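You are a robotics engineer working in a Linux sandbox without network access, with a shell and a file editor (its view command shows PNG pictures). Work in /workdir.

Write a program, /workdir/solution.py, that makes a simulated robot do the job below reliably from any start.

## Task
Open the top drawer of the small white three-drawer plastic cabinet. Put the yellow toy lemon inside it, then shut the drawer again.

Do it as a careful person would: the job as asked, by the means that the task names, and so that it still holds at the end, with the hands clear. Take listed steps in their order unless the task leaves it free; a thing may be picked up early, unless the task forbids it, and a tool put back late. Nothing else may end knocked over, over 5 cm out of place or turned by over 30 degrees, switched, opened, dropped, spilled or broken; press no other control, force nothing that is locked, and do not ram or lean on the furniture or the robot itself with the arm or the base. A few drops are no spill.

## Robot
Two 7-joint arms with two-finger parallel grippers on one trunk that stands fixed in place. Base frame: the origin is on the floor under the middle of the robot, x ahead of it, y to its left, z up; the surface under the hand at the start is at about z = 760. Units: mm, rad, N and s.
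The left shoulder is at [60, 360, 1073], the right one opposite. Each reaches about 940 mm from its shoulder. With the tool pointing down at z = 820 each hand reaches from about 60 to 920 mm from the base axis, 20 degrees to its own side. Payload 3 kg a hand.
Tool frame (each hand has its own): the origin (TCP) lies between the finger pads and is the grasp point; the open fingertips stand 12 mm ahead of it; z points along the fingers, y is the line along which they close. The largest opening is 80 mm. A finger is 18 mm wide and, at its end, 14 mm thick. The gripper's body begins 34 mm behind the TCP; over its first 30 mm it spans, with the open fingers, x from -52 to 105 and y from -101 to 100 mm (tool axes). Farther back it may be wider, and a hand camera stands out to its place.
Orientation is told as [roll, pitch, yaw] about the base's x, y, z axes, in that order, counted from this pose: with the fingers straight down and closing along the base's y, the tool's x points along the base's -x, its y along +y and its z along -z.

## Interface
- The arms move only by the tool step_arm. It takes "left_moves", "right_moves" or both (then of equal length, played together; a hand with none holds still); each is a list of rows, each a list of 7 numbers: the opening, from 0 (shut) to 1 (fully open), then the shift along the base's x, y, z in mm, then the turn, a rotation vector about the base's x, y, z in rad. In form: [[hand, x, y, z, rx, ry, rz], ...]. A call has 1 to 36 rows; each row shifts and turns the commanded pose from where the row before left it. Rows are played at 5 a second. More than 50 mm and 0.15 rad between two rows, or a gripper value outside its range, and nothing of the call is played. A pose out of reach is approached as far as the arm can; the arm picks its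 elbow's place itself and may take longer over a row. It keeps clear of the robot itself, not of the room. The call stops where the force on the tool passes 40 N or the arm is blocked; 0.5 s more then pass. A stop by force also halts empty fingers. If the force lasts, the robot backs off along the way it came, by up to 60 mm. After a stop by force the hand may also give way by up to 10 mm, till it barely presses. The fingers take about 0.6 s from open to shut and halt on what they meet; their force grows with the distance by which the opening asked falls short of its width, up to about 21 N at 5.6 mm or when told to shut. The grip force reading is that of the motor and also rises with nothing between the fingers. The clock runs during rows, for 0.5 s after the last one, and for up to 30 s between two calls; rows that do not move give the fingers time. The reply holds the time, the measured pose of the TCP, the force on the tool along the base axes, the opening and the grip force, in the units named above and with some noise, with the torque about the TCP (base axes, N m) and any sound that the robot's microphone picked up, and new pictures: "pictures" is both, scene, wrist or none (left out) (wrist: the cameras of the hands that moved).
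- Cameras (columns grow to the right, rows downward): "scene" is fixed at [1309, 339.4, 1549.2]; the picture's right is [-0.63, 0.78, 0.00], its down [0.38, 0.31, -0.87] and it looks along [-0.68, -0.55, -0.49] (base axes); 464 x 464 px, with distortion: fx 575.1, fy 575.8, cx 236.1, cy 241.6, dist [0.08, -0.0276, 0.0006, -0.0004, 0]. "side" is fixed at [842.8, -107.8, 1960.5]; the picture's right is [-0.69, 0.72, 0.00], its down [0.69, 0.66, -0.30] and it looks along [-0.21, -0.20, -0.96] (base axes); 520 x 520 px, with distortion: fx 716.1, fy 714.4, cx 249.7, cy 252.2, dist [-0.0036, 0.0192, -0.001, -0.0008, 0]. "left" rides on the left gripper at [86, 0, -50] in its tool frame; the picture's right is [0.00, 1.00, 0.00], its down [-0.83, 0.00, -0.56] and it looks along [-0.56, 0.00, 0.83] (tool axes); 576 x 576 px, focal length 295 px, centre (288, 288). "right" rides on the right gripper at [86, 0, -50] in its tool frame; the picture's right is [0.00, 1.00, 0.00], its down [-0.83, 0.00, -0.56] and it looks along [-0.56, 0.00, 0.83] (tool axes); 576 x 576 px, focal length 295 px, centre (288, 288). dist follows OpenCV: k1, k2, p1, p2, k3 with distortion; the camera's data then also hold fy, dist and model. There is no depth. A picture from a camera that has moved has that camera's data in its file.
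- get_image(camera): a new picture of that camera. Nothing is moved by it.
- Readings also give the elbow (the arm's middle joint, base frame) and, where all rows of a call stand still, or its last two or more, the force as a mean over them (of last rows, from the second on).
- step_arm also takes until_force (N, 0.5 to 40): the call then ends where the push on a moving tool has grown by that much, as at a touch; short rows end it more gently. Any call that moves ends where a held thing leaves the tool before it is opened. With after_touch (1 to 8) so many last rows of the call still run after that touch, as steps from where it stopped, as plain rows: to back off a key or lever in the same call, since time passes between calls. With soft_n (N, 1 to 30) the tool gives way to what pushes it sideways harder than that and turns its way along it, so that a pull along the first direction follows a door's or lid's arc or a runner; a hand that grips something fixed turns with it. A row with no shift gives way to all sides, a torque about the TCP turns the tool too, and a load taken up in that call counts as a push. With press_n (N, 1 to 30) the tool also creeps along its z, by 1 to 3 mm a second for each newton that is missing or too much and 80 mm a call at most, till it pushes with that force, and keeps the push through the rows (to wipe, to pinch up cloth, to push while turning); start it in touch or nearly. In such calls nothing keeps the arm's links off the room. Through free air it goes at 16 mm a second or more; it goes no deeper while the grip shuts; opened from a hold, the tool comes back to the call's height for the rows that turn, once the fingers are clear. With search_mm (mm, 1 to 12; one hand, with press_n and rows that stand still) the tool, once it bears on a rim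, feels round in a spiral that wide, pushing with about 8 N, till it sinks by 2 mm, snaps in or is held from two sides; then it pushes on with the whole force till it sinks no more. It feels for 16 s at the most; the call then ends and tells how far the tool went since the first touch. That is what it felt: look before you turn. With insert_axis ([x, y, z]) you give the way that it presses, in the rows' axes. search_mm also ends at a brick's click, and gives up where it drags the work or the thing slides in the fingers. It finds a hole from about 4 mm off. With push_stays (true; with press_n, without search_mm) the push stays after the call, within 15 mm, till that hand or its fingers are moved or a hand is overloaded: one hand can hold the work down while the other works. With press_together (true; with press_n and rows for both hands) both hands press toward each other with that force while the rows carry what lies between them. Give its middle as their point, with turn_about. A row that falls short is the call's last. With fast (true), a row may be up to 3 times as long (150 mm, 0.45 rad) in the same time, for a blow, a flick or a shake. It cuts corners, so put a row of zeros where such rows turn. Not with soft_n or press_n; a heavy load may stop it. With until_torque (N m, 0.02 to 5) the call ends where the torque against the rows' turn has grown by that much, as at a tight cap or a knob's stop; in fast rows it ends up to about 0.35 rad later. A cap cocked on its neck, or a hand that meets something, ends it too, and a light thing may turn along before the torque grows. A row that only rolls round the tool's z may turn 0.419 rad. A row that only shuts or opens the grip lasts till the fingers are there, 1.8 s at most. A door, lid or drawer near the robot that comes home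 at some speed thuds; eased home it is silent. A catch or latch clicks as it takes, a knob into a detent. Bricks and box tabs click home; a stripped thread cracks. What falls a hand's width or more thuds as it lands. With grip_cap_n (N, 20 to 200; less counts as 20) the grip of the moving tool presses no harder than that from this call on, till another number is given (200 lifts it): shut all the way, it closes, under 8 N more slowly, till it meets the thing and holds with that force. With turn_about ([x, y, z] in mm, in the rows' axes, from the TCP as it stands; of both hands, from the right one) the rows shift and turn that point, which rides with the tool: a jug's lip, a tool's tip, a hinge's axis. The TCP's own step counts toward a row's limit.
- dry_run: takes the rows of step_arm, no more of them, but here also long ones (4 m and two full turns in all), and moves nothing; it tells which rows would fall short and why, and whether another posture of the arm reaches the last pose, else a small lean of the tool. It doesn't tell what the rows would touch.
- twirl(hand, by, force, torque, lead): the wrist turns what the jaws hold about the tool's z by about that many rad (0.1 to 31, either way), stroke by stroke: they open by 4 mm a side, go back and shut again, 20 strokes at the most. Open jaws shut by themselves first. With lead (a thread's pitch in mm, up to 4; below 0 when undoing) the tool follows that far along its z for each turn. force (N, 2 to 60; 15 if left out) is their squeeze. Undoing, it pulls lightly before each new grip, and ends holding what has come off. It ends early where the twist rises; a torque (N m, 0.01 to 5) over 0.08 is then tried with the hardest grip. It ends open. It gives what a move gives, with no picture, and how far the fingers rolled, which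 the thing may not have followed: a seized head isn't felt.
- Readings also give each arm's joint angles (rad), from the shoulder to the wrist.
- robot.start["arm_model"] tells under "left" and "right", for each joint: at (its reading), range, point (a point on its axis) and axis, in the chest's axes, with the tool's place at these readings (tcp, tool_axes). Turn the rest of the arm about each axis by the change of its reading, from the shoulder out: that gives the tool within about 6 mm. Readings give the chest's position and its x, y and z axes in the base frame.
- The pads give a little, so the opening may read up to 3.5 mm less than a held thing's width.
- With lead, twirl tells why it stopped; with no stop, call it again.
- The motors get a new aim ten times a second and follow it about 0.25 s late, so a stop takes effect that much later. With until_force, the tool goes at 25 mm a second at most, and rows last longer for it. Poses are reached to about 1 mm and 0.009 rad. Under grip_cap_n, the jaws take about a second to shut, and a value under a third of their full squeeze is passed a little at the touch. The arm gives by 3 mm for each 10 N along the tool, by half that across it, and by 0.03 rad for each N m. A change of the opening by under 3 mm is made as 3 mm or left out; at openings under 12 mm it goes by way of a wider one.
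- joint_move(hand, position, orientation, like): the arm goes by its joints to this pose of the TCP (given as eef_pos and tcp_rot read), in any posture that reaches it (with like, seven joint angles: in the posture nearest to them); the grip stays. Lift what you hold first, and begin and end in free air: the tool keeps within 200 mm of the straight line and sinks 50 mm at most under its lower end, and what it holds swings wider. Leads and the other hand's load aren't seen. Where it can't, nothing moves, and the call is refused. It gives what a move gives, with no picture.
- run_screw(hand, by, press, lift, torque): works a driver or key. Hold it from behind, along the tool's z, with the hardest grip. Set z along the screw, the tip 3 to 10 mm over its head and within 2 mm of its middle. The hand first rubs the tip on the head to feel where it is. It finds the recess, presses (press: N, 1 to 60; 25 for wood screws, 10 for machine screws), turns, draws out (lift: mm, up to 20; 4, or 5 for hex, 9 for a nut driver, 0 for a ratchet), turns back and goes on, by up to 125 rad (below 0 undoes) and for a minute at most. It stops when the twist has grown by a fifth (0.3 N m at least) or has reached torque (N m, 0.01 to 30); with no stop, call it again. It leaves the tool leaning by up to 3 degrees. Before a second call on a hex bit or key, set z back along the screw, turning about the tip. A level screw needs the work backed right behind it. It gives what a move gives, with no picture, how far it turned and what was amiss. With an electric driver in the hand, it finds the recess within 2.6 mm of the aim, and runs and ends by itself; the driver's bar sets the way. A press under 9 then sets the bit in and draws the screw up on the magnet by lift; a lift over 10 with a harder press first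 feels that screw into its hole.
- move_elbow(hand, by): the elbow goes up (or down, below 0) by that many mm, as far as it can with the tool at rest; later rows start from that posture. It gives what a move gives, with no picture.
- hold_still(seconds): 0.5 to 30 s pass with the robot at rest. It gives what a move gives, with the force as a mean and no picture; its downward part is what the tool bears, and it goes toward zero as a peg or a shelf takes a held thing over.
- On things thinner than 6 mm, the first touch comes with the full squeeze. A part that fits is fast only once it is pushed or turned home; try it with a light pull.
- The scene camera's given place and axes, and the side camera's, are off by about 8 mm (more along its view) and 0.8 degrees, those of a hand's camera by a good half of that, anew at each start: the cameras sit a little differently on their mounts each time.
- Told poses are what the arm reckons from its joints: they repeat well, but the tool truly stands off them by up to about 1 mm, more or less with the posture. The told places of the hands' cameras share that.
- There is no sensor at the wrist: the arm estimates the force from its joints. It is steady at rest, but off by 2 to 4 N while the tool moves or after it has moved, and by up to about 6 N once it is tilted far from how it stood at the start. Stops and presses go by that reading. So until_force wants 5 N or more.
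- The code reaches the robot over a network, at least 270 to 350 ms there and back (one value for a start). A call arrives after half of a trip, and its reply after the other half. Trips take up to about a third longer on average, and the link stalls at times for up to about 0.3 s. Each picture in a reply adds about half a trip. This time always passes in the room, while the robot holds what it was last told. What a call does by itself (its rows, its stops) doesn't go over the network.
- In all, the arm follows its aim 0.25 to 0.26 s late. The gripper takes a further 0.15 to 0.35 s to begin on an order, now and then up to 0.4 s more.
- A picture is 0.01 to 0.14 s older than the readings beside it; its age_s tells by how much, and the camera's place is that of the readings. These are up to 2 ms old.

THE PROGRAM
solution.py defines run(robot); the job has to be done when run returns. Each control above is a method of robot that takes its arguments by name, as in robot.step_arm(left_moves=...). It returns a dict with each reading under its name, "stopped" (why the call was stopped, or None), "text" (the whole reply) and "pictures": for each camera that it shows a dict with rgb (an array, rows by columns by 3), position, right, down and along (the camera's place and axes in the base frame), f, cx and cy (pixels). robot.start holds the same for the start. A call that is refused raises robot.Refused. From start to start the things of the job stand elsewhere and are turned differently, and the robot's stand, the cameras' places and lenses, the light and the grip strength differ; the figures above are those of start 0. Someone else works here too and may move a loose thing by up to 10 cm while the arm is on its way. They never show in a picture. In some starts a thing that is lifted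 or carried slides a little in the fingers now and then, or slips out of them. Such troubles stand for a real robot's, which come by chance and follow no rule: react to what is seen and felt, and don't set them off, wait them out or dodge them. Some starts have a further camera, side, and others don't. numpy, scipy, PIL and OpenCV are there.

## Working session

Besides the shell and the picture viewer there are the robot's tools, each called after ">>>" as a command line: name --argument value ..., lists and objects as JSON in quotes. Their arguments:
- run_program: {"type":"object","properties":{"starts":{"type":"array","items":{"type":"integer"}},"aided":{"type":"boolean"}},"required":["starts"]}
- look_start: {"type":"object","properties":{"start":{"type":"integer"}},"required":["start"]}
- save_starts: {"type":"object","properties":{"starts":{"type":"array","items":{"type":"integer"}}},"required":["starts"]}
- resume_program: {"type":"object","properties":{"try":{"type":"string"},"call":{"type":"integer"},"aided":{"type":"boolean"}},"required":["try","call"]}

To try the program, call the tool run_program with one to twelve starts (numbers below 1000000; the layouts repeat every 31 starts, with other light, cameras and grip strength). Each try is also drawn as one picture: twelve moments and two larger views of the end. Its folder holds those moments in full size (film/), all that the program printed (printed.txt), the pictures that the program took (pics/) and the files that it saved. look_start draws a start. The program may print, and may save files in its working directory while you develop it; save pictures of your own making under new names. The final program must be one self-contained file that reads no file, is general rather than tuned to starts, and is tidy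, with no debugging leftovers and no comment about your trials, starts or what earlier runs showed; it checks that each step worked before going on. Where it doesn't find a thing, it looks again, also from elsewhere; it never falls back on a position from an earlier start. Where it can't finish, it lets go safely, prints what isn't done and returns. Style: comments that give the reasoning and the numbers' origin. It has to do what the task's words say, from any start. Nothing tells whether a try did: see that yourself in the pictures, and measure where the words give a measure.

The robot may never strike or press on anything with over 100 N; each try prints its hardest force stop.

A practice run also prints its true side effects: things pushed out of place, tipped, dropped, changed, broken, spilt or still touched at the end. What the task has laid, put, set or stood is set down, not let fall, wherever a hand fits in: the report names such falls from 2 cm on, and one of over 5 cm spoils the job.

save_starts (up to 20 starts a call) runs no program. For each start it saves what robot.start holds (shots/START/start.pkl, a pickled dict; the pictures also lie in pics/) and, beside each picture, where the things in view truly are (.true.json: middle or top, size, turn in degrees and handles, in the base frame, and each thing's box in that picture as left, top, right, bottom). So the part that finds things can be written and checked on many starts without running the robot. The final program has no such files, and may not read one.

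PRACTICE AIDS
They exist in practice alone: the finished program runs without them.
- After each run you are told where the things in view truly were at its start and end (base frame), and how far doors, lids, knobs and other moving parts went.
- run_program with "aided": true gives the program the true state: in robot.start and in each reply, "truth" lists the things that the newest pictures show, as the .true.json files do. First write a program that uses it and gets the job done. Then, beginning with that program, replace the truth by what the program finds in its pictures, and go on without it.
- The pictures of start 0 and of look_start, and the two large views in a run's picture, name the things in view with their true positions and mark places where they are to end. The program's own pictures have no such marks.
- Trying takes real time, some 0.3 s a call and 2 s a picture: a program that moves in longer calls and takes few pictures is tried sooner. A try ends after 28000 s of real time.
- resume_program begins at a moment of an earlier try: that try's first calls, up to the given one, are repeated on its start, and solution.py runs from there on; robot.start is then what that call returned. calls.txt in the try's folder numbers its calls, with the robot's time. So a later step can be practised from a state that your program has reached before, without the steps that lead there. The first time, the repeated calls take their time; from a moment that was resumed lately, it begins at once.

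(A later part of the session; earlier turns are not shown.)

```bash
cd /workdir; md5sum solution.py; cat src/p1_head.py src/p2_view.py src/p3_cab.py
```

```text
1643ad3444cde988f1209382bc4f05c8  solution.py
"""Open the top drawer of the plastic cabinet, set the toy lemon into it, shut the drawer.

The cabinet stands loose and slides under about 3 N, which is less than the arm can feel. So
nothing is found by touch: the hand camera measures, the arm moves by position, and every step
is checked by a new look. Only the shapes of things are taken as known, never their places.
The work lies on the right arm's side; the left arm only moves out of the way and helps to look.

Units are mm and rad, in the base frame unless a comment says otherwise.
"""
import itertools
from collections import namedtuple

import cv2
import numpy as np
from scipy import ndimage
from scipy.optimize import least_squares
from scipy.spatial.distance import cdist
from scipy.spatial.transform import Rotation

DEG = np.pi / 180
UP = np.array([0.0, 0.0, 1.0])

# From the robot's description.
TABLE_Z = 760.0
SHOULDER = np.array([60.0, -360.0, 1073.0])     # the right one
FULL_OPENING = 80.0
TOOL_DOWN = np.diag([-1.0, 1.0, -1.0])          # the tool's axes at roll = pitch = yaw = 0
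CAMERA_AT = np.array([86.0, 0.0, -50.0])        # hand camera, in the tool frame
CAMERA_TILT = 34 * DEG                          # of its view, from the tool's z toward the fingers
MAX_ROWS = 36

# The cabinet's own frame: origin in the middle of the lid's top, u out of the front, v = z x u.
# Its sizes were measured on calibrated pictures of it; the drawer travels 210 mm.
LID_HEIGHT = 290.0                              # over the table, with the blocks it stands on
HALF_DEPTH, HALF_WIDTH, BODY_HEIGHT = 162.0, 136.0, 260.0
DRAWER_FRONT, DRAWER_HALF_WIDTH = 154.0, 119.0  # at its rim
DRAWER_WALL = 10.0                              # from there to the inside at its floor: it tapers
RIM_Z, FLOOR_Z = -23.0, -87.0                   # of the top drawer
HANDLE_U, HANDLE_Z = 180.0, -27.0               # tip and mid-plane of its flat, 8 mm thick handle
PULL = 198.0                                    # nearly all the travel: the end stop would drag the cabinet

# The lemon is 70 x 51 mm; without its two small nubs it is an ellipsoid of these half-axes.
LEMON_LONG, LEMON_RADIUS = 32.5, 25.5
GRIP_ABOVE_CENTRE = 3.0     # still well on the pads, and it keeps the hand higher in the shallow drawer


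class Setback(Exception):
    """A step did not work out; the text says what was seen or felt."""


class Stopped(Setback):
    """The robot ended a move by itself: it met something, or lost what it held."""


class OutOfReach(Setback):
    """The lemon is seen, but the arm cannot get at it."""


class NotFound(Setback):
    """The whole table was searched for the lemon."""


# ---------------------------------------------------------------------------------- geometry

def turn(vector):
    return Rotation.from_rotvec(vector).as_matrix()


def turn_between(before, after):
    return Rotation.from_matrix(after @ before.T).as_rotvec()


def heading(angle):
    return np.array([np.cos(angle), np.sin(angle), 0.0])


def bearing(vector):
    return np.arctan2(vector[1], vector[0])


def grid(*ranges):
    return np.array(list(itertools.product(*ranges)), float)


def span(low, high, step):
    return np.linspace(low, high, int(np.ceil((high - low) / step)) + 1)


def pierces(origin, points, low, high):
    """Whether the lines from the origin through the points pass through the box from low to high."""
    shares = (np.array([low, high], float)[:, None] - origin) / (points - origin + 1e-9)
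    return shares.min(axis=0).max(axis=1) < shares.max(axis=0).min(axis=1)


def make_pose(position, yaw, lean=0.0, toward=0.0):
    """A pose is six numbers: the TCP, the fingers' lean from straight down as a level vector,
    and the yaw. Blending these linearly never winds the wrist the wrong way round, because the
    yaw is kept within half a turn of 1 rad, the middle of what the last joint allows."""
    yaw = (yaw - 1 + np.pi) % (2 * np.pi) - np.pi + 1
    return np.r_[position, lean * heading(toward)[:2], yaw]


def tool_axes(pose):
    return turn([pose[4], -pose[3], 0.0]) @ turn(UP * pose[5]) @ TOOL_DOWN


def pose_from_axes(position, axes):
    lean, toward = np.arccos(np.clip(-axes[2, 2], -1, 1)), bearing(axes[:, 2])
    upright = turn(lean * heading(toward + np.pi / 2)) @ axes
    return make_pose(position, bearing(-upright[:, 0]), lean, toward)


def shifted(pose, shift):
    return np.r_[pose[:3] + shift, pose[3:]]


def backed(pose, distance):
    return shifted(pose, -distance * tool_axes(pose)[:, 2])


def raised(pose, height):
    return shifted(pose, UP * max(0.0, height - pose[2]))


def over(pose, height):
    """A pose higher up, leaning outward by 1 degree for each 10 mm to make up for the reach."""
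    return pose + np.r_[height * UP, height * 0.1 * DEG * heading(bearing(pose[:3] - SHOULDER))[:2], 0.0]


def resting_pose(spot, yaw, lean, toward, held):
    """The hand's pose at which the lemon just touches that spot. `held` is its centre and its axis
    in the tool frame; tilted, it reaches lower, by up to 10 mm with its nub."""
    pose = make_pose(spot, yaw, lean, toward)
    centre, axis = held @ tool_axes(pose).T
    return shifted(pose, UP * (LEMON_RADIUS + 10 * axis[2] ** 2) - centre)


def viewpoint(target, azimuth, slant, distance):
    """The pose from which the hand camera looks at the target along that azimuth and that slant
    from the vertical. The target is put 18 degrees off the picture's middle, away from the fingers."""
    pose = make_pose(np.zeros(3), azimuth, slant + 18 * DEG - CAMERA_TILT, azimuth)
    camera = target - distance * (np.sin(slant) * heading(azimuth) - np.cos(slant) * UP)
    return shifted(pose, camera - tool_axes(pose) @ CAMERA_AT)


def spread(start, way, step, eased=False):
    """Poses along straight lines through the waypoints, at most `step` mm and 0.12 rad apart
    (a row may turn 0.15). Eased, each line starts and ends at rest."""
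    poses = []
    for begin, end in zip([start] + way, way):
        change = end - begin
        count = max(np.linalg.norm(change[:3]) / step,
                    (np.linalg.norm(change[3:5]) + abs(change[5])) / 0.12, 1.0)
        shares = np.linspace(0, 1, int(np.ceil(count * (np.pi / 2 if eased else 1))) + 1)[1:]
        if eased:
            shares = (1 - np.cos(np.pi * shares)) / 2
        poses.extend(begin + share * change for share in shares)
    return poses


# ---------------------------------------------------------------------------------- pictures

class View:
    """One picture with its camera. `opening` is given for hand cameras, to mask the fingers."""

    def __init__(self, picture, opening=None):
        self.focal = np.array([picture["f"], picture.get("fy", picture["f"])], float)
        self.centre = np.array([picture["cx"], picture["cy"]], float) - 0.5   # pixel middles count whole
        rgb = np.ascontiguousarray(picture["rgb"], np.uint8)
        if "dist" in picture:
            lens = np.diag([*self.focal, 1.0])
            lens[:2, 2] = self.centre
            rgb = cv2.undistort(rgb, lens, np.array(picture["dist"], float))
        self.colour = cv2.GaussianBlur(rgb.astype(np.float32), (0, 0), 0.7)
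        self.told_position = np.array(picture["position"], float)
        self.told_axes = Rotation.from_matrix(
            np.column_stack([picture[name] for name in ("right", "down", "along")])).as_matrix()
        self.remount(np.zeros(6))
        self.usable = np.ones(rgb.shape[:2], np.uint8)
        if opening is not None:
            self.mask_fingers(opening / 2)
        self.table = self.table_colour()

    def remount(self, error):
        """Correct the told camera by a shift and a turn in its own axes."""
        self.position = self.told_position + self.told_axes @ error[:3]
        self.axes = self.told_axes @ turn(error[3:])

    def mask_fingers(self, half_opening):
        """The fingers' outline is grown by 9 to 12 mm, which covers the camera's mounting error."""
        sin, cos = np.sin(CAMERA_TILT), np.cos(CAMERA_TILT)
        to_camera = np.array([[0, 1, 0], [-cos, 0, -sin], [-sin, 0, cos]])
        for side in (1, -1):
            corners = np.array([(x, side * (half_opening + y), z) for x in (-18, 18)
                                for y, z in ((-12, 20), (24, 20), (-12, -30), (45, -30))])
            local = (corners - CAMERA_AT) @ to_camera.T
            pixels = self.centre + self.focal * local[:, :2] / local[:, 2:]
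            cv2.fillConvexPoly(self.usable, cv2.convexHull(pixels.astype(np.int32)), 0)
        self.usable[int(self.centre[1] + 0.85 * self.focal[1]):] = 0    # the gripper's body

    def project(self, points):
        """Pixels of points; those behind the camera land outside the picture."""
        local = (points - self.position) @ self.axes
        pixels = self.centre + self.focal * local[..., :2] / np.maximum(local[..., 2:], 1.0)
        return np.where(local[..., 2:] > 20, pixels, -1000.0)

    def rays(self, pixels):
        local = np.column_stack([(pixels - self.centre) / self.focal, np.ones(len(pixels))])
        return local @ self.axes.T / np.linalg.norm(local, axis=1, keepdims=True)

    @staticmethod
    def read(image, pixels, order=0):
        return ndimage.map_coordinates(image, [pixels[..., 1], pixels[..., 0]], order=order, cval=0)

    def shows(self, points, mask=None):
        """Whether the points are in the usable picture and, if one is given, in that mask."""
        image = self.usable if mask is None else self.usable * mask
        return self.read(image, self.project(points)) > 0

    def table_colour(self):
        """Light and colour cast differ between pictures, so all colours are judged against the
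        wooden table top in the same picture: the median of the coloured pixels where it must be."""
        points = grid(span(300, 1000, 25), span(-600, 400, 25), [TABLE_Z])
        columns, rows = self.project(points[self.shows(points)]).round().astype(int).T
        colours = self.colour[rows, columns]
        colours = colours[colours[:, 2] < 0.75 * colours[:, 0]]
        return np.median(colours, axis=0) if len(colours) >= 10 else None

    def mask(self, kind):
        """Pixels that are 'white', 'dark', 'table', or 'yellow', 'deep yellow' or 'pale yellow'."""
        if self.table is None:
            return np.zeros(self.usable.shape, np.uint8)
        red, green, blue = np.moveaxis(self.colour + 1, 2, 0)
        brightest = self.colour.max(axis=2) / self.table[0]
        table_green, table_blue = self.table[1:] / self.table[0]
        if kind == "white":         # the grey floor is about half as bright as the table's red
            found = (brightest > 0.62) & (blue > 0.75 * red) & (blue > 0.75 * green)
        elif kind == "dark":
            found = brightest < 0.42
        elif kind in ("yellow", "deep yellow"):
            # (G - B) / R is 0.25 to 0.45 higher on the lemon than on wood, by camera, and up to half
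            # of that in its shadow; one of the two margins parts them. It is as high on green things
            # that the table shines on, but unlike those the lemon has less blue than the wood.
            margin = 0.14 if kind == "yellow" else 0.25
            found = (((green - blue) / red > table_green - table_blue + margin)
                     & (blue / red < table_blue - 0.05) & (green < 1.05 * red) & (brightest > 0.3))
        elif kind == "pale yellow":     # through one milky wall the lemon keeps 0.33, the table 0.1
            found = ((green - blue) / red > 0.24) & (green < 1.05 * red)
        else:                       # by colour ratios, so that shadows count as table
            found = ((abs(green / red - table_green) < 0.1) & (abs(blue / red - table_blue) < 0.16)
                     & (brightest > 0.3))
        return found.astype(np.uint8)


# ---------------------------------------------------------------------------------- the cabinet

OUTLINE, RAIL, LOWER_HANDLE, TOP_HANDLE, RIM = range(5)     # the last two slide with the top drawer


def cabinet_edges():
    """Points on the edges at which the white plastic ends against something darker, in the
    cabinet's frame. A rounded edge is given by its axis and radius, so that its outline can be
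    worked out for any camera. Returns points, tangents, radii, outward hints and kinds."""
    parts = []

    def add(u, v, z, radius, outward, kind):
        points = np.column_stack(np.broadcast_arrays(u, v, z)).astype(float)
        tangents = np.gradient(points, axis=0)
        tangents /= np.linalg.norm(tangents, axis=1, keepdims=True)
        count = len(points)
        parts.append((points, tangents, np.full(count, radius),
                      np.broadcast_to(outward, (count, 3)), np.full(count, kind)))

    across = np.linspace(-108, 108, 19)
    bow = 6.5 * (across / 115) ** 2                 # the front bulges by 6.5 mm
    add(152.3 - bow, across, -7.9, 7.9, [1, 0, 1], OUTLINE)                 # lid: front, back
    add(-155.6, across, -7.9, 7.9, [-1, 0, 1], OUTLINE)
    for side in (1, -1):
        add(np.linspace(-135, 130, 19), side * 128.6, -7.9, 7.9, [0, side, 1], OUTLINE)
        for u in (136.5, -150.4):                                           # corner posts
            add(u, side * 121.0, np.linspace(-22, -240, 19), 14.3, [np.sign(u), side, 0], OUTLINE)
        add(np.linspace(-30, 135, 15), side * 118.3, -22.1, 0.0, [0, side, 0], RIM)
        add(154.4, side * np.linspace(60, 100, 5), -22.1, 0.0, [1, 0, 0], RIM)
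    for z in (-93.7, -174.4):                                               # rails between the drawers
        add(157.3 - bow, across, z, 0.0, [1, 0, -1], RAIL)
    arc = np.linspace(-1, 1, 15)
    for z, kind in ((-20.6, TOP_HANDLE), (-99.9, LOWER_HANDLE), (-179.2, LOWER_HANDLE)):
        add(178.1 - 12.3 * arc ** 2 - 4.1 * arc ** 4, 42 * arc, z, 3.0, [1, 0, -1], kind)
    return [np.concatenate(column) for column in zip(*parts)]


class Cabinet:
    """Where the cabinet stands and how far its top drawer is out.

    `state` is x, y, z, yaw, the drawer's slide, the glare, and the six mounting errors of the right
    hand's camera. These reach 9 mm and 1 degree, more than the handle forgives, and come out of
    the same fit because the hand turns a good deal between the pictures. The glare is by how many
    pixels the handles look too large where they are overexposed; the two lower ones tell it."""

    POINTS, TANGENTS, RADII, OUTWARD, KINDS = cabinet_edges()
    ON_HANDLE = np.isin(KINDS, (LOWER_HANDLE, TOP_HANDLE))
    # What a fit may change. From above, the height can hardly be told from the camera's mount.
    STAND, STAND_AND_SLIDE = [0, 1, 3], [0, 1, 3, 4, 5]
    ALL_BUT_HEIGHT, EVERYTHING = [0, 1, *range(3, 12)], list(range(12))

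    def __init__(self, state):
        self.state = np.array(state, float)

    yaw = property(lambda self: self.state[3])
    slide = property(lambda self: self.state[4])
    glare = property(lambda self: self.state[5])
    mount = property(lambda self: self.state[6:])
    out = property(lambda self: heading(self.yaw))

    def to_base(self, points):
        return np.asarray(points, float) @ turn(UP * self.yaw).T + self.state[:3]

    def to_local(self, points):
        return (points - self.state[:3]) @ turn(UP * self.yaw)

    @classmethod
    def find(cls, views, known=None):
        """The cabinet from scratch, or None; of a known one the height, the slide and the camera's
        mount are kept.

        A spot belongs to its footprint if the upright column over it looks white from foot to lid
        in all views. The cabinet's rectangle is matched to that; then each of its sides is tried
        as the front, and the edges of the handles decide."""
        xs, ys = span(300, 1500, 10), span(-900, 600, 10)
        columns = grid(xs, ys, TABLE_Z + span(40, LID_HEIGHT, 30)).reshape(len(xs), len(ys), -1, 3)
        white, seen = True, False
        for view in views:
            mask = cv2.dilate(view.mask("white"), np.ones((7, 7), np.uint8))    # bridges the seams
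            visible = view.shows(columns)
            white &= (view.shows(columns, mask) | ~visible).all(axis=2)
            seen |= visible.all(axis=2)
        footprint = (white & seen).astype(np.float32)
        offsets = grid(span(-250, 250, 10), span(-250, 250, 10), [0])
        matches = []
        for yaw in np.arange(0, np.pi, 3 * DEG):
            beyond = (abs(offsets @ turn(UP * yaw))[:, :2] - [HALF_DEPTH, HALF_WIDTH]).max(axis=1)
            kernel = (1.0 * (beyond < 0) - ((beyond >= 0) & (beyond < 40))) / np.sum(beyond < 0)
            score = cv2.filter2D(footprint, -1, kernel.reshape(51, 51), borderType=cv2.BORDER_CONSTANT)
            i, j = np.unravel_index(score.argmax(), score.shape)
            matches.append((score[i, j], xs[i], ys[j], yaw))
        _, x, y, yaw = max(matches)
        state = np.r_[0, 0, TABLE_Z + LID_HEIGHT, np.zeros(9)] if known is None else known.state
        best, best_share = None, 0.5
        for front in yaw + np.arange(4) * np.pi / 2:
            cabinet = cls(np.r_[x, y, state[2], front, state[4:]])
            cabinet.fit(views, cls.STAND, (24, 16, 10, 6), [OUTLINE])
            cabinet.fit(views, cls.STAND if known else cls.ALL_BUT_HEIGHT, (8, 5, 3), [OUTLINE, RAIL, LOWER_HANDLE])
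            share = min(cabinet.agreement(views, kind) for kind in (OUTLINE, LOWER_HANDLE))
            if share > best_share and np.linalg.norm(cabinet.mount[:3]) < 25:   # five times the usual error
                best, best_share = cabinet, share
        for view in views:
            view.remount(state[6:] if best is None else best.mount)
        return best

    def outline(self, view):
        """The edge points as this camera sees them, with their tangents and outward normals."""
        axes = turn(UP * self.yaw)
        points = self.to_base(self.POINTS + np.outer(self.KINDS >= TOP_HANDLE, [self.slide, 0, 0]))
        tangents = self.TANGENTS @ axes.T
        normals = np.cross(tangents, points - view.position)
        normals /= np.linalg.norm(normals, axis=1, keepdims=True)
        normals *= np.sign(np.sum(normals * (self.OUTWARD @ axes.T), axis=1, keepdims=True))
        pixel = np.linalg.norm(points - view.position, axis=1) / view.focal[0]
        radii = self.RADII + self.glare * pixel * self.ON_HANDLE
        return points + normals * radii[:, None], tangents, normals

    def match(self, view, reach):
        """Look for each edge within `reach` pixels across it. Returns which are expected in this
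        view, the pixels where they are predicted, the directions searched, how far along these
        they lie, and their contrast (0 where none was found)."""
        points, tangents, normals = self.outline(view)
        pixels = view.project(points)
        along = view.project(points + tangents) - pixels
        along /= np.linalg.norm(along, axis=1, keepdims=True) + 1e-9
        across = along[:, ::-1] * [-1, 1]
        across *= np.sign(np.sum(across * (view.project(points + normals) - pixels), axis=1))[:, None]

        # Outline edges count only on the silhouette, those of the front only from before and above,
        # none through the milky drawer, and its rim only where that stands out of the cabinet.
        camera, local = self.to_local(view.position), self.to_local(points)
        on_body = pierces(camera, local, (-159, -130, -255), (146, 130, -4))
        on_drawer = pierces(camera, local, (146, -DRAWER_HALF_WIDTH, FLOOR_Z),
                            (146 + self.slide, DRAWER_HALF_WIDTH, RIM_Z))
        sight = camera - local
        from_above = (sight[:, 2] > 0.15 * np.linalg.norm(sight, axis=1)) & (camera[0] > HANDLE_U)
        expected = np.where(self.KINDS == OUTLINE, ~on_body, from_above)
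        expected &= np.where(self.KINDS >= TOP_HANDLE, (self.KINDS != RIM) | (local[:, 0] > 175), ~on_drawer)
        for side in (1, -1):
            expected &= view.read(view.usable, pixels + side * (reach + 2) * across) > 0

        # The blue channel has the most contrast between white plastic and wood.
        steps = np.arange(-reach - 4, reach + 4.1, 0.5)
        line = pixels[:, None] + across[:, None] * steps[:, None]
        profile = sum(view.read(view.colour[..., 2], line + k * along[:, None], 1) for k in (-1.5, 0, 1.5)) / 3
        # A handle's rounded rim shows as two edges some 3 pixels apart; they are blurred into one.
        profile[self.ON_HANDLE] = ndimage.gaussian_filter1d(profile[self.ON_HANDLE], 3.5, mode="nearest") * 2
        fall, steps = profile[:, 6:-8] - profile[:, 8:-6], steps[7:-7]
        each, last = np.arange(len(points)), len(steps) - 2
        peak = np.clip(np.argmax(fall * np.exp(-0.5 * (steps / reach) ** 2), axis=1), 1, last)
        for _ in range(2):      # the weighting favours near edges but must not shift them
            here = fall[each, peak]
            peak = np.clip(peak + (fall[each, peak + 1] > here) - (fall[each, peak - 1] > here), 1, last)
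        before, top, after = (fall[each, peak + k] for k in (-1, 0, 1))
        found = expected & (top > 3) & (top >= before) & (top >= after)     # 3 is above the grain
        offsets = steps[peak] + 0.25 * (before - after) / np.minimum(before - 2 * top + after, -1e-6)
        return expected, pixels, across, np.where(found, offsets, 0.0), top * found

    def fit(self, views, free, reaches, kinds=range(5)):
        """Move the free parts of the state till the edges lie on the pictures, searching ever nearer."""
        def apply(values):
            self.state[free] = values
            for view in views:
                view.remount(self.mount)

        def misfit(values, begin, targets):
            apply(values)
            errors = [np.sum((view.project(self.outline(view)[0]) - pixels) * across, axis=1)[used]
                      for view, (used, pixels, across) in zip(views, targets)]
            # The mount is expected within 5 mm and 0.008 rad, as the robot's description says, and
            # the glare within a pixel. A slight drag holds still what these edges don't tell.
            priors = np.r_[self.mount[:3] / 5, self.mount[3:] / 0.008, self.glare, (values - begin) / scales / 20]
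            return np.concatenate(errors + [priors])

        scales = np.array([1, 1, 1, 0.005, 1, 1, 1, 1, 1, 0.003, 0.003, 0.003])[free]
        apply(self.state[free])
        for reach in reaches:
            begin, targets = self.state[free], []
            for view in views:
                _, pixels, across, offsets, contrast = self.match(view, reach)
                targets.append(((contrast > 0) & np.isin(self.KINDS, kinds),
                                pixels + across * offsets[:, None], across))
            apply(least_squares(misfit, begin, args=(begin, targets), loss="cauchy",
                                f_scale=reach / 5, x_scale=scales, max_nfev=25).x)

    def agreement(self, views, *kinds):
        """The share of the expected edge points of these kinds that the pictures show within 1.5
        pixels; the blurred edge of a handle gets 2.5."""
        hits = total = 0
        for view in views:
            expected, _, _, offsets, contrast = self.match(view, 4)
            expected &= np.isin(self.KINDS, kinds)
            hits += np.sum(expected & (contrast > 0) & (abs(offsets) < 1.5 + self.ON_HANDLE))
            total += np.sum(expected)
        return hits / max(total, 10)

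    def find_slide(self, views):
        """Try the top handle along the whole travel and keep the place where its edge shows best.
        Contrast is capped, so that a whole faint arc counts for more than a strong edge crossing it."""
        def evidence(slide):
            self.state[4] = slide
            return sum(np.minimum(self.match(view, 2)[4], 10)[self.KINDS == TOP_HANDLE].sum() for view in views)

        self.state[4] = max(span(0, 210, 2), key=evidence)

    def drawer_points(self, step, heights):
        """Points along the inner and outer faces of the top drawer's walls, where it stands out."""
        points = []
        for inset in (0, DRAWER_WALL):
            front, side = DRAWER_FRONT + self.slide - inset, DRAWER_HALF_WIDTH - inset
            points += [grid([front], span(-side, side, step), heights),
                       grid(span(min(DRAWER_FRONT, front), front, step), (-side, side), heights)]
        return self.to_base(np.vstack(points))

    def obstacle(self):
        """Points on the surface of the cabinet, the top drawer and its handle."""
        us, vs = span(-HALF_DEPTH, HALF_DEPTH, 18), span(-HALF_WIDTH, HALF_WIDTH, 18)
        zs = span(-BODY_HEIGHT, 0, 18)
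        front = DRAWER_FRONT + self.slide
        local = [grid(us, vs, [0]), grid(us, vs[[0, -1]], zs), grid([HALF_DEPTH], vs, zs),
                 grid(span(min(DRAWER_FRONT, front), front, 18), span(-110, 110, 18), [FLOOR_Z - 3]),
                 grid([front + 12, HANDLE_U + self.slide], span(-30, 30, 10), [RIM_Z])]
        return np.vstack([self.to_base(np.vstack(local)), self.drawer_points(15, span(FLOOR_Z, RIM_Z, 16))])
```

```bash
cd /workdir; cat src/p4_things.py src/p5_arm.py
```

```text
# ---------------------------------------------------------------------------------- other things

def find_pole(views):
    """Spheres (x, y, z, radius) round the black camera stand on the table, or none.

    It is the one spot with a round foot, 75 mm across, on bare table and a dark upright line over it."""
    xs, ys = span(150, 1000, 5), span(-800, 100, 5)
    feet = grid(xs, ys, [TABLE_Z])[:, None]
    circle = np.array([heading(angle) for angle in np.arange(12) * 30 * DEG])
    rod = feet + np.outer(span(20, 260, 20), UP)
    total, count = 0.0, 0
    for view in views:
        table, seen = view.mask("table"), view.shows(feet + 52 * circle).all(axis=1)
        dark = view.shows(rod, view.mask("dark")).sum(axis=1) / np.maximum(view.shows(rod).sum(axis=1), 6)
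        total += (seen * dark * view.shows(feet + 52 * circle, table).mean(axis=1)
                  * view.shows(feet + 27 * circle, 1 - table).mean(axis=1))
        count += seen
    score = ndimage.uniform_filter((total / np.maximum(count, 1)).reshape(len(xs), len(ys)), 3)
    if score.max() < 0.55:      # the stand scores over 0.8, the table's edge 0.35
        return np.zeros((0, 4))
    i, j = np.unravel_index(score.argmax(), score.shape)
    # The rod's clamps are 40 mm across. The camera and its head, 410 to 530 mm up, are out of the
    # hand camera's view; they stay within 65 mm of the rod's line.
    rod = grid([xs[i]], [ys[j]], TABLE_Z + span(0, 440, 10), [20])
    return np.vstack([rod, grid([xs[i]], [ys[j]], TABLE_Z + span(450, 500, 25), [65])])


def find_clutter(views, around, reach):
    """Points near a place that may be taken up by things on the table: those that no view shows
    as bare table (or lemon). It errs on the side of too much, behind and over things."""
    offsets = span(-reach, reach, 8)
    points = grid(around[0] + offsets, around[1] + offsets, TABLE_Z + span(8, 104, 12))
    taken, seen = np.ones(len(points), bool), np.zeros(len(points), bool)
    for view in views:
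        if view.table is None:
            continue
        # Scratches are closed over; things are grown by 2 pixels, since their rims blend into the wood.
        bare = cv2.dilate(view.mask("table") | view.mask("yellow"), np.ones((5, 5), np.uint8))
        taken &= ~view.shows(points, cv2.erode(bare, np.ones((9, 9), np.uint8)))
        seen |= view.shows(points)
    # Things stand on the table: a point counts only if one under it does, or next to that for an overhang.
    standing = (taken & seen).reshape(len(offsets), len(offsets), -1)
    for layer in range(1, standing.shape[2]):
        standing[..., layer] &= ndimage.maximum_filter(standing[..., layer - 1], 3)
    return points[standing.ravel()]


def patch_outlines(view, mask, usable):
    """For each patch of the mask, rays along that part of its outline which is in the usable picture."""
    mask = cv2.morphologyEx(mask, cv2.MORPH_OPEN, np.ones((3, 3), np.uint8))
    inside = cv2.erode(usable, np.ones((5, 5), np.uint8), borderValue=0)
    outlines = []
    for contour in cv2.findContours(mask, cv2.RETR_EXTERNAL, cv2.CHAIN_APPROX_NONE)[0]:
        if cv2.contourArea(contour) < 60:   # a lemon 1.5 m away is larger than that
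            continue
        pixels = contour[:, 0].astype(float)
        outward = pixels - pixels.mean(axis=0)      # the true outline is half a pixel farther out
        pixels += 0.5 * outward / (np.linalg.norm(outward, axis=1, keepdims=True) + 1e-9)
        own = view.read(inside, pixels) > 0
        if own.mean() > 0.3:
            outlines.append(view.rays(pixels[own][::max(1, own.sum() // 80)]))
    return outlines


def lemon_misfit(centre, axis, origin, rays):
    """By how many mm the rays miss grazing the lemon. Squeezing space along its axis makes it a ball."""
    squeeze = np.eye(3) - (1 - LEMON_RADIUS / LEMON_LONG) * np.outer(axis, axis)
    rays = rays @ squeeze
    distance = np.linalg.norm(np.cross(rays, squeeze @ (centre - origin)), axis=1)
    return distance / np.linalg.norm(rays, axis=1) - LEMON_RADIUS


def find_lemon(view, cabinet):
    """Centre and yaw of the lemon lying on the table, or None.

    Each yellow patch is fitted as a lemon; its size in the picture must suit its distance, which
    rules out yellow lids and blocks, and a lemon that lies at another height."""
    best, best_error, height = None, 1.05, TABLE_Z + LEMON_RADIUS
    for rays in (patch_outlines(view, view.mask("yellow"), view.usable)
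                 + patch_outlines(view, view.mask("deep yellow"), view.usable)):
        middle = rays.mean(axis=0)
        if middle[2] > -0.2:
            continue
        guess = view.position + middle * (height - view.position[2]) / middle[2]
        if np.all(abs(cabinet.to_local(guess)[:2]) < [HALF_DEPTH, HALF_WIDTH]):
            continue    # only the blocks that the cabinet stands on fit under it

        def misfit(values, rays=rays):
            return lemon_misfit(np.r_[values[:2], height], heading(values[2]), view.position, rays)

        fit = min((least_squares(misfit, np.r_[guess[:2], yaw], loss="soft_l1", x_scale=[1, 1, 0.1])
                   for yaw in (0.0, 1.0, 2.0)), key=lambda result: result.cost)
        # Allowed are 0.8 mm for the lemon's true shape, 0.6 pixels, and the change of size from
        # 7 mm of error in the distance. Errors are capped, so that a third of its outline may be
        # hidden. A small patch also fits along the lemon's rim, so the middles must agree as well.
        distance = np.linalg.norm(guess - view.position)
        allowed = 0.8 + 0.6 * distance / view.focal[0] + LEMON_RADIUS * 7 / distance
        error = np.minimum(abs(fit.fun) / allowed, 2.5).mean()
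        if error < best_error and np.linalg.norm(fit.x[:2] - guess[:2]) < 15:
            best, best_error = (np.r_[fit.x[:2], height], fit.x[2]), error
    return best


def held_lemon(view, pose, before):
    """The centre and the axis of the lemon between the fingers, in the tool frame; without a good
    fit it is taken to be as before. In the hand's shade it is told by having no blue in it."""
    red, green, blue = np.moveaxis(view.colour, 2, 0)
    mask = view.mask("yellow") | ((blue < 0.17 * red) & (green > 0.54 * red) & (red > 15))
    axes, best, best_error = tool_axes(pose), before, 2.0
    for rays in patch_outlines(view, mask, np.ones_like(mask)):
        def misfit(centre, rays=rays):
            return lemon_misfit(pose[:3] + axes @ centre, axes @ before[1], view.position, rays)

        fit = least_squares(misfit, before[0], loss="cauchy")
        error = np.median(abs(fit.fun))
        if error < best_error and np.linalg.norm(fit.x) < 30:   # farther out it could not be held
            best, best_error = np.array([fit.x, before[1]]), error
    return best


# ---------------------------------------------------------------------------------- the arm

class ArmModel:
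    """The right arm's chain and bulk, to rehearse a move before it is made."""

    # Spheres on the forearm, which bulges to one side: back from the wrist, sideways, radius.
    FOREARM = np.array([(320, 0, 60), (270, 0, 60), (220, 10, 58), (180, 52, 45),
                        (130, 82, 36), (70, 92, 36), (0, 82, 52), (0, 0, 52)], float)
    STRAIGHT_ELBOW = 0.467      # the fourth joint's reading with the arm stretched out

    def __init__(self, start):
        model = start["arm_model"]["right"]
        chest, origin = np.array(start["chest axes"], float).T, np.array(start["chest position"], float)
        self.at, self.range = np.array(model["at"], float), np.array(model["range"], float)
        self.range[3, 0] = self.STRAIGHT_ELBOW + 0.15
        self.points = np.array(model["point"]) @ chest.T + origin
        self.axes = np.array(model["axis"]) @ chest.T
        self.axes /= np.linalg.norm(self.axes, axis=1, keepdims=True)
        self.tcp = chest @ model["tcp"] + origin
        self.tool = Rotation.from_matrix(chest @ np.array(model["tool_axes"]).T).as_matrix()

    def forward(self, joints):
        """TCP, tool axes, and each joint's point and axis."""
        rotation, shift, points, axes = np.eye(3), np.zeros(3), [], []
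        for point, axis, step in zip(self.points, self.axes, turn(self.axes * (joints - self.at)[:, None])):
            points.append(rotation @ point + shift)
            axes.append(rotation @ axis)
            shift = shift + rotation @ (point - step @ point)
            rotation = rotation @ step
        return rotation @ self.tcp + shift, rotation @ self.tool, np.array(points), np.array(axes)

    def linearise(self, joints, pose):
        """The Jacobian and the way left to the pose, both in m and rad."""
        tcp, tool, points, axes = self.forward(joints)
        return (np.vstack([np.cross(axes, tcp - points).T / 1000, axes.T]),
                np.r_[(pose[:3] - tcp) / 1000, turn_between(tool, tool_axes(pose))])

    def follow(self, joints, pose):
        """The joints at a nearby pose, or None if it is out of reach. Like the real arm away from
        its limits, it takes the least joint motion."""
        for _ in range(4):
            jacobian, error = self.linearise(joints, pose)
            if np.linalg.norm(error) < 0.002:
                return joints
            joints = joints + jacobian.T @ np.linalg.solve(jacobian @ jacobian.T + 1e-4 * np.eye(6), error)
        return None

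    def swing(self, joints):
        """How far the elbow is swung from the top to the left, about the line from shoulder to wrist."""
        shoulder, elbow, wrist = self.forward(joints)[2][[1, 3, 4]]
        line = (wrist - shoulder) / np.linalg.norm(wrist - shoulder)
        left = np.cross(UP, line)
        return np.arctan2((elbow - shoulder) @ left, (elbow - shoulder) @ np.cross(line, left))

    def swung(self, joints, pose, angle):
        """The posture at the same pose with the elbow swung to that angle, or None."""
        for _ in range(25):
            left_to_go = angle - self.swing(joints)
            if abs(left_to_go) < DEG:
                return joints
            idle = np.linalg.svd(self.linearise(joints, pose)[0])[2][-1]    # moves the tool not at all
            rate = (self.swing(joints + 0.01 * idle) - self.swing(joints)) / 0.01
            joints = self.follow(joints + np.clip(left_to_go / rate, -0.15, 0.15) * idle, pose)
            if joints is None:
                break
        return None

    def joint_room(self, joints):
        """How far the nearest joint is from its limit, in rad."""
        return min((joints - self.range[:, 0]).min(), (self.range[:, 1] - joints).min())

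    def arm_gap(self, joints, obstacles):
        tcp, tool, points, axes = self.forward(joints)
        centres = np.vstack([points[1] + np.outer([0.4, 0.7], points[2] - points[1]),
                             points[3] + np.outer([-55, 0, 55], axes[3]),
                             points[4] + self.FOREARM[:, :2] @ [-axes[4], axes[5]],
                             tcp - np.outer([245, 207, 170, 130], tool[:, 2])])
        return sphere_gap(centres, np.r_[[62] * 5, self.FOREARM[:, 2], [50] * 4], obstacles)


def sphere_gap(centres, radii, obstacles):
    """The least distance from some spheres to the obstacles, which are spheres (x, y, z, radius) too."""
    return (cdist(obstacles[:, :3], centres) - radii - obstacles[:, 3:]).min(initial=np.inf)


def stretch(pose):
    """About how far the wrist is from the shoulder; the arm is straight at 719 mm. The wrist lies
    207 mm behind the TCP and 88 mm to the side that the forearm comes from."""
    axis = tool_axes(pose)[:, 2]
    line = pose[:3] - 207 * axis - SHOULDER
    return np.hypot(line @ axis, np.linalg.norm(np.cross(line, axis)) - 88)


def hand_boxes(opening, loaded=False):
    """The hand as boxes (from, to) in the tool frame, after the robot's description: its body, the
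    block on its back, the camera, the fingers (which thicken toward the root) and the lemon."""
    half = opening / 2
    boxes = [((-32, -102, -100), (32, 102, -34)), ((-52, -25, -80), (-32, 25, -34)),
             ((32, -25, -80), (105, 25, -34)),
             ((-9, half, -10), (9, half + 14, 12)), ((-9, -half - 14, -10), (9, -half, 12)),
             ((-11, half, -34), (11, half + 26, -10)), ((-11, -half - 26, -34), (11, -half, -10))]
    return np.array(boxes + [((-38, -26, -25), (38, 26, 32))] * loaded, float)


def hand_gap(pose, boxes, obstacles):
    """The least distance from the hand to spheres (x, y, z, radius), counted up to 60 mm."""
    local = (obstacles[:, :3] - pose[:3]) @ tool_axes(pose)
    near = np.linalg.norm(local, axis=1) - obstacles[:, 3] < 210
    beyond = np.maximum(boxes[:, 0, None] - local[near], local[near] - boxes[:, 1, None])
    distance = np.linalg.norm(np.maximum(beyond, 0), axis=2) + np.minimum(beyond.max(axis=2), 0)
    return (distance - obstacles[near, 3]).min(initial=60.0)


def hand_height(pose, boxes):
    """How far the hand's lowest corner is over the table."""
    return pose[2] + (boxes * tool_axes(pose)[2]).min(axis=1).sum(axis=1).min() - TABLE_Z


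def as_spheres(points):
    return np.column_stack([points, np.zeros(len(points))])


class Hand:
    """One hand: its latest readings, and moves given as poses."""

    def __init__(self, robot, side):
        self.robot, self.side, self.reply = robot, side, robot.start
        self.asked = self.opening

    def reading(self, name):
        return np.array(self.reply[f"{self.side}_{name}"], float)

    opening = property(lambda self: float(self.reading("opening")))
    joints = property(lambda self: self.reading("joint angles"))

    @property
    def pose(self):
        axes = Rotation.from_euler("xyz", self.reading("tcp_rot")).as_matrix() @ TOOL_DOWN
        return pose_from_axes(self.reading("eef_pos"), axes)

    def note(self, reply):
        self.reply = reply
        if reply["stopped"]:
            raise Stopped(reply["stopped"])

    def play(self, poses, **options):
        """Send the poses as rows. Each call is reckoned from the measured pose, so errors don't add up."""
        grip = min(1.0, self.asked / FULL_OPENING)
        for first in range(0, len(poses), MAX_ROWS):
            part = poses[first:first + MAX_ROWS]
            rows = [np.r_[grip, after[:3] - before[:3], turn_between(tool_axes(before), tool_axes(after))].tolist()
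                    for before, after in zip([self.pose] + part, part)]
            self.note(self.robot.step_arm(**{f"{self.side}_moves": rows}, **options))

    def move(self, way, step=40, **options):
        """Go through the waypoints at up to `step` mm a row; two still rows let the arm settle."""
        self.play(spread(self.pose, way, step, eased=True) + [way[-1]] * 2, **options)
        miss = np.linalg.norm(self.pose[:3] - way[-1][:3])
        if miss > 12:
            raise Setback(f"the {self.side} hand fell {miss:.0f} mm short of its goal")

    def change_posture(self, joints):
        self.note(self.robot.joint_move(hand=self.side, position=self.reading("eef_pos").tolist(),
                                        orientation=self.reading("tcp_rot").tolist(), like=joints.tolist()))

    def move_exactly(self, pose, step=15):
        """A move ends up to 3 mm off; a short second one takes that out."""
        self.move([pose], step)
        if np.linalg.norm(self.pose[:3] - pose[:3]) > 0.7:
            self.move([pose], step)

    def set_opening(self, width):
        """Five rows cover the gripper's delay; the first lasts till the fingers are there."""
        self.asked = width
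        self.play([self.pose] * 5)

    def look(self):
        return View(self.robot.get_image(camera=self.side)["pictures"][self.side], self.opening)
```

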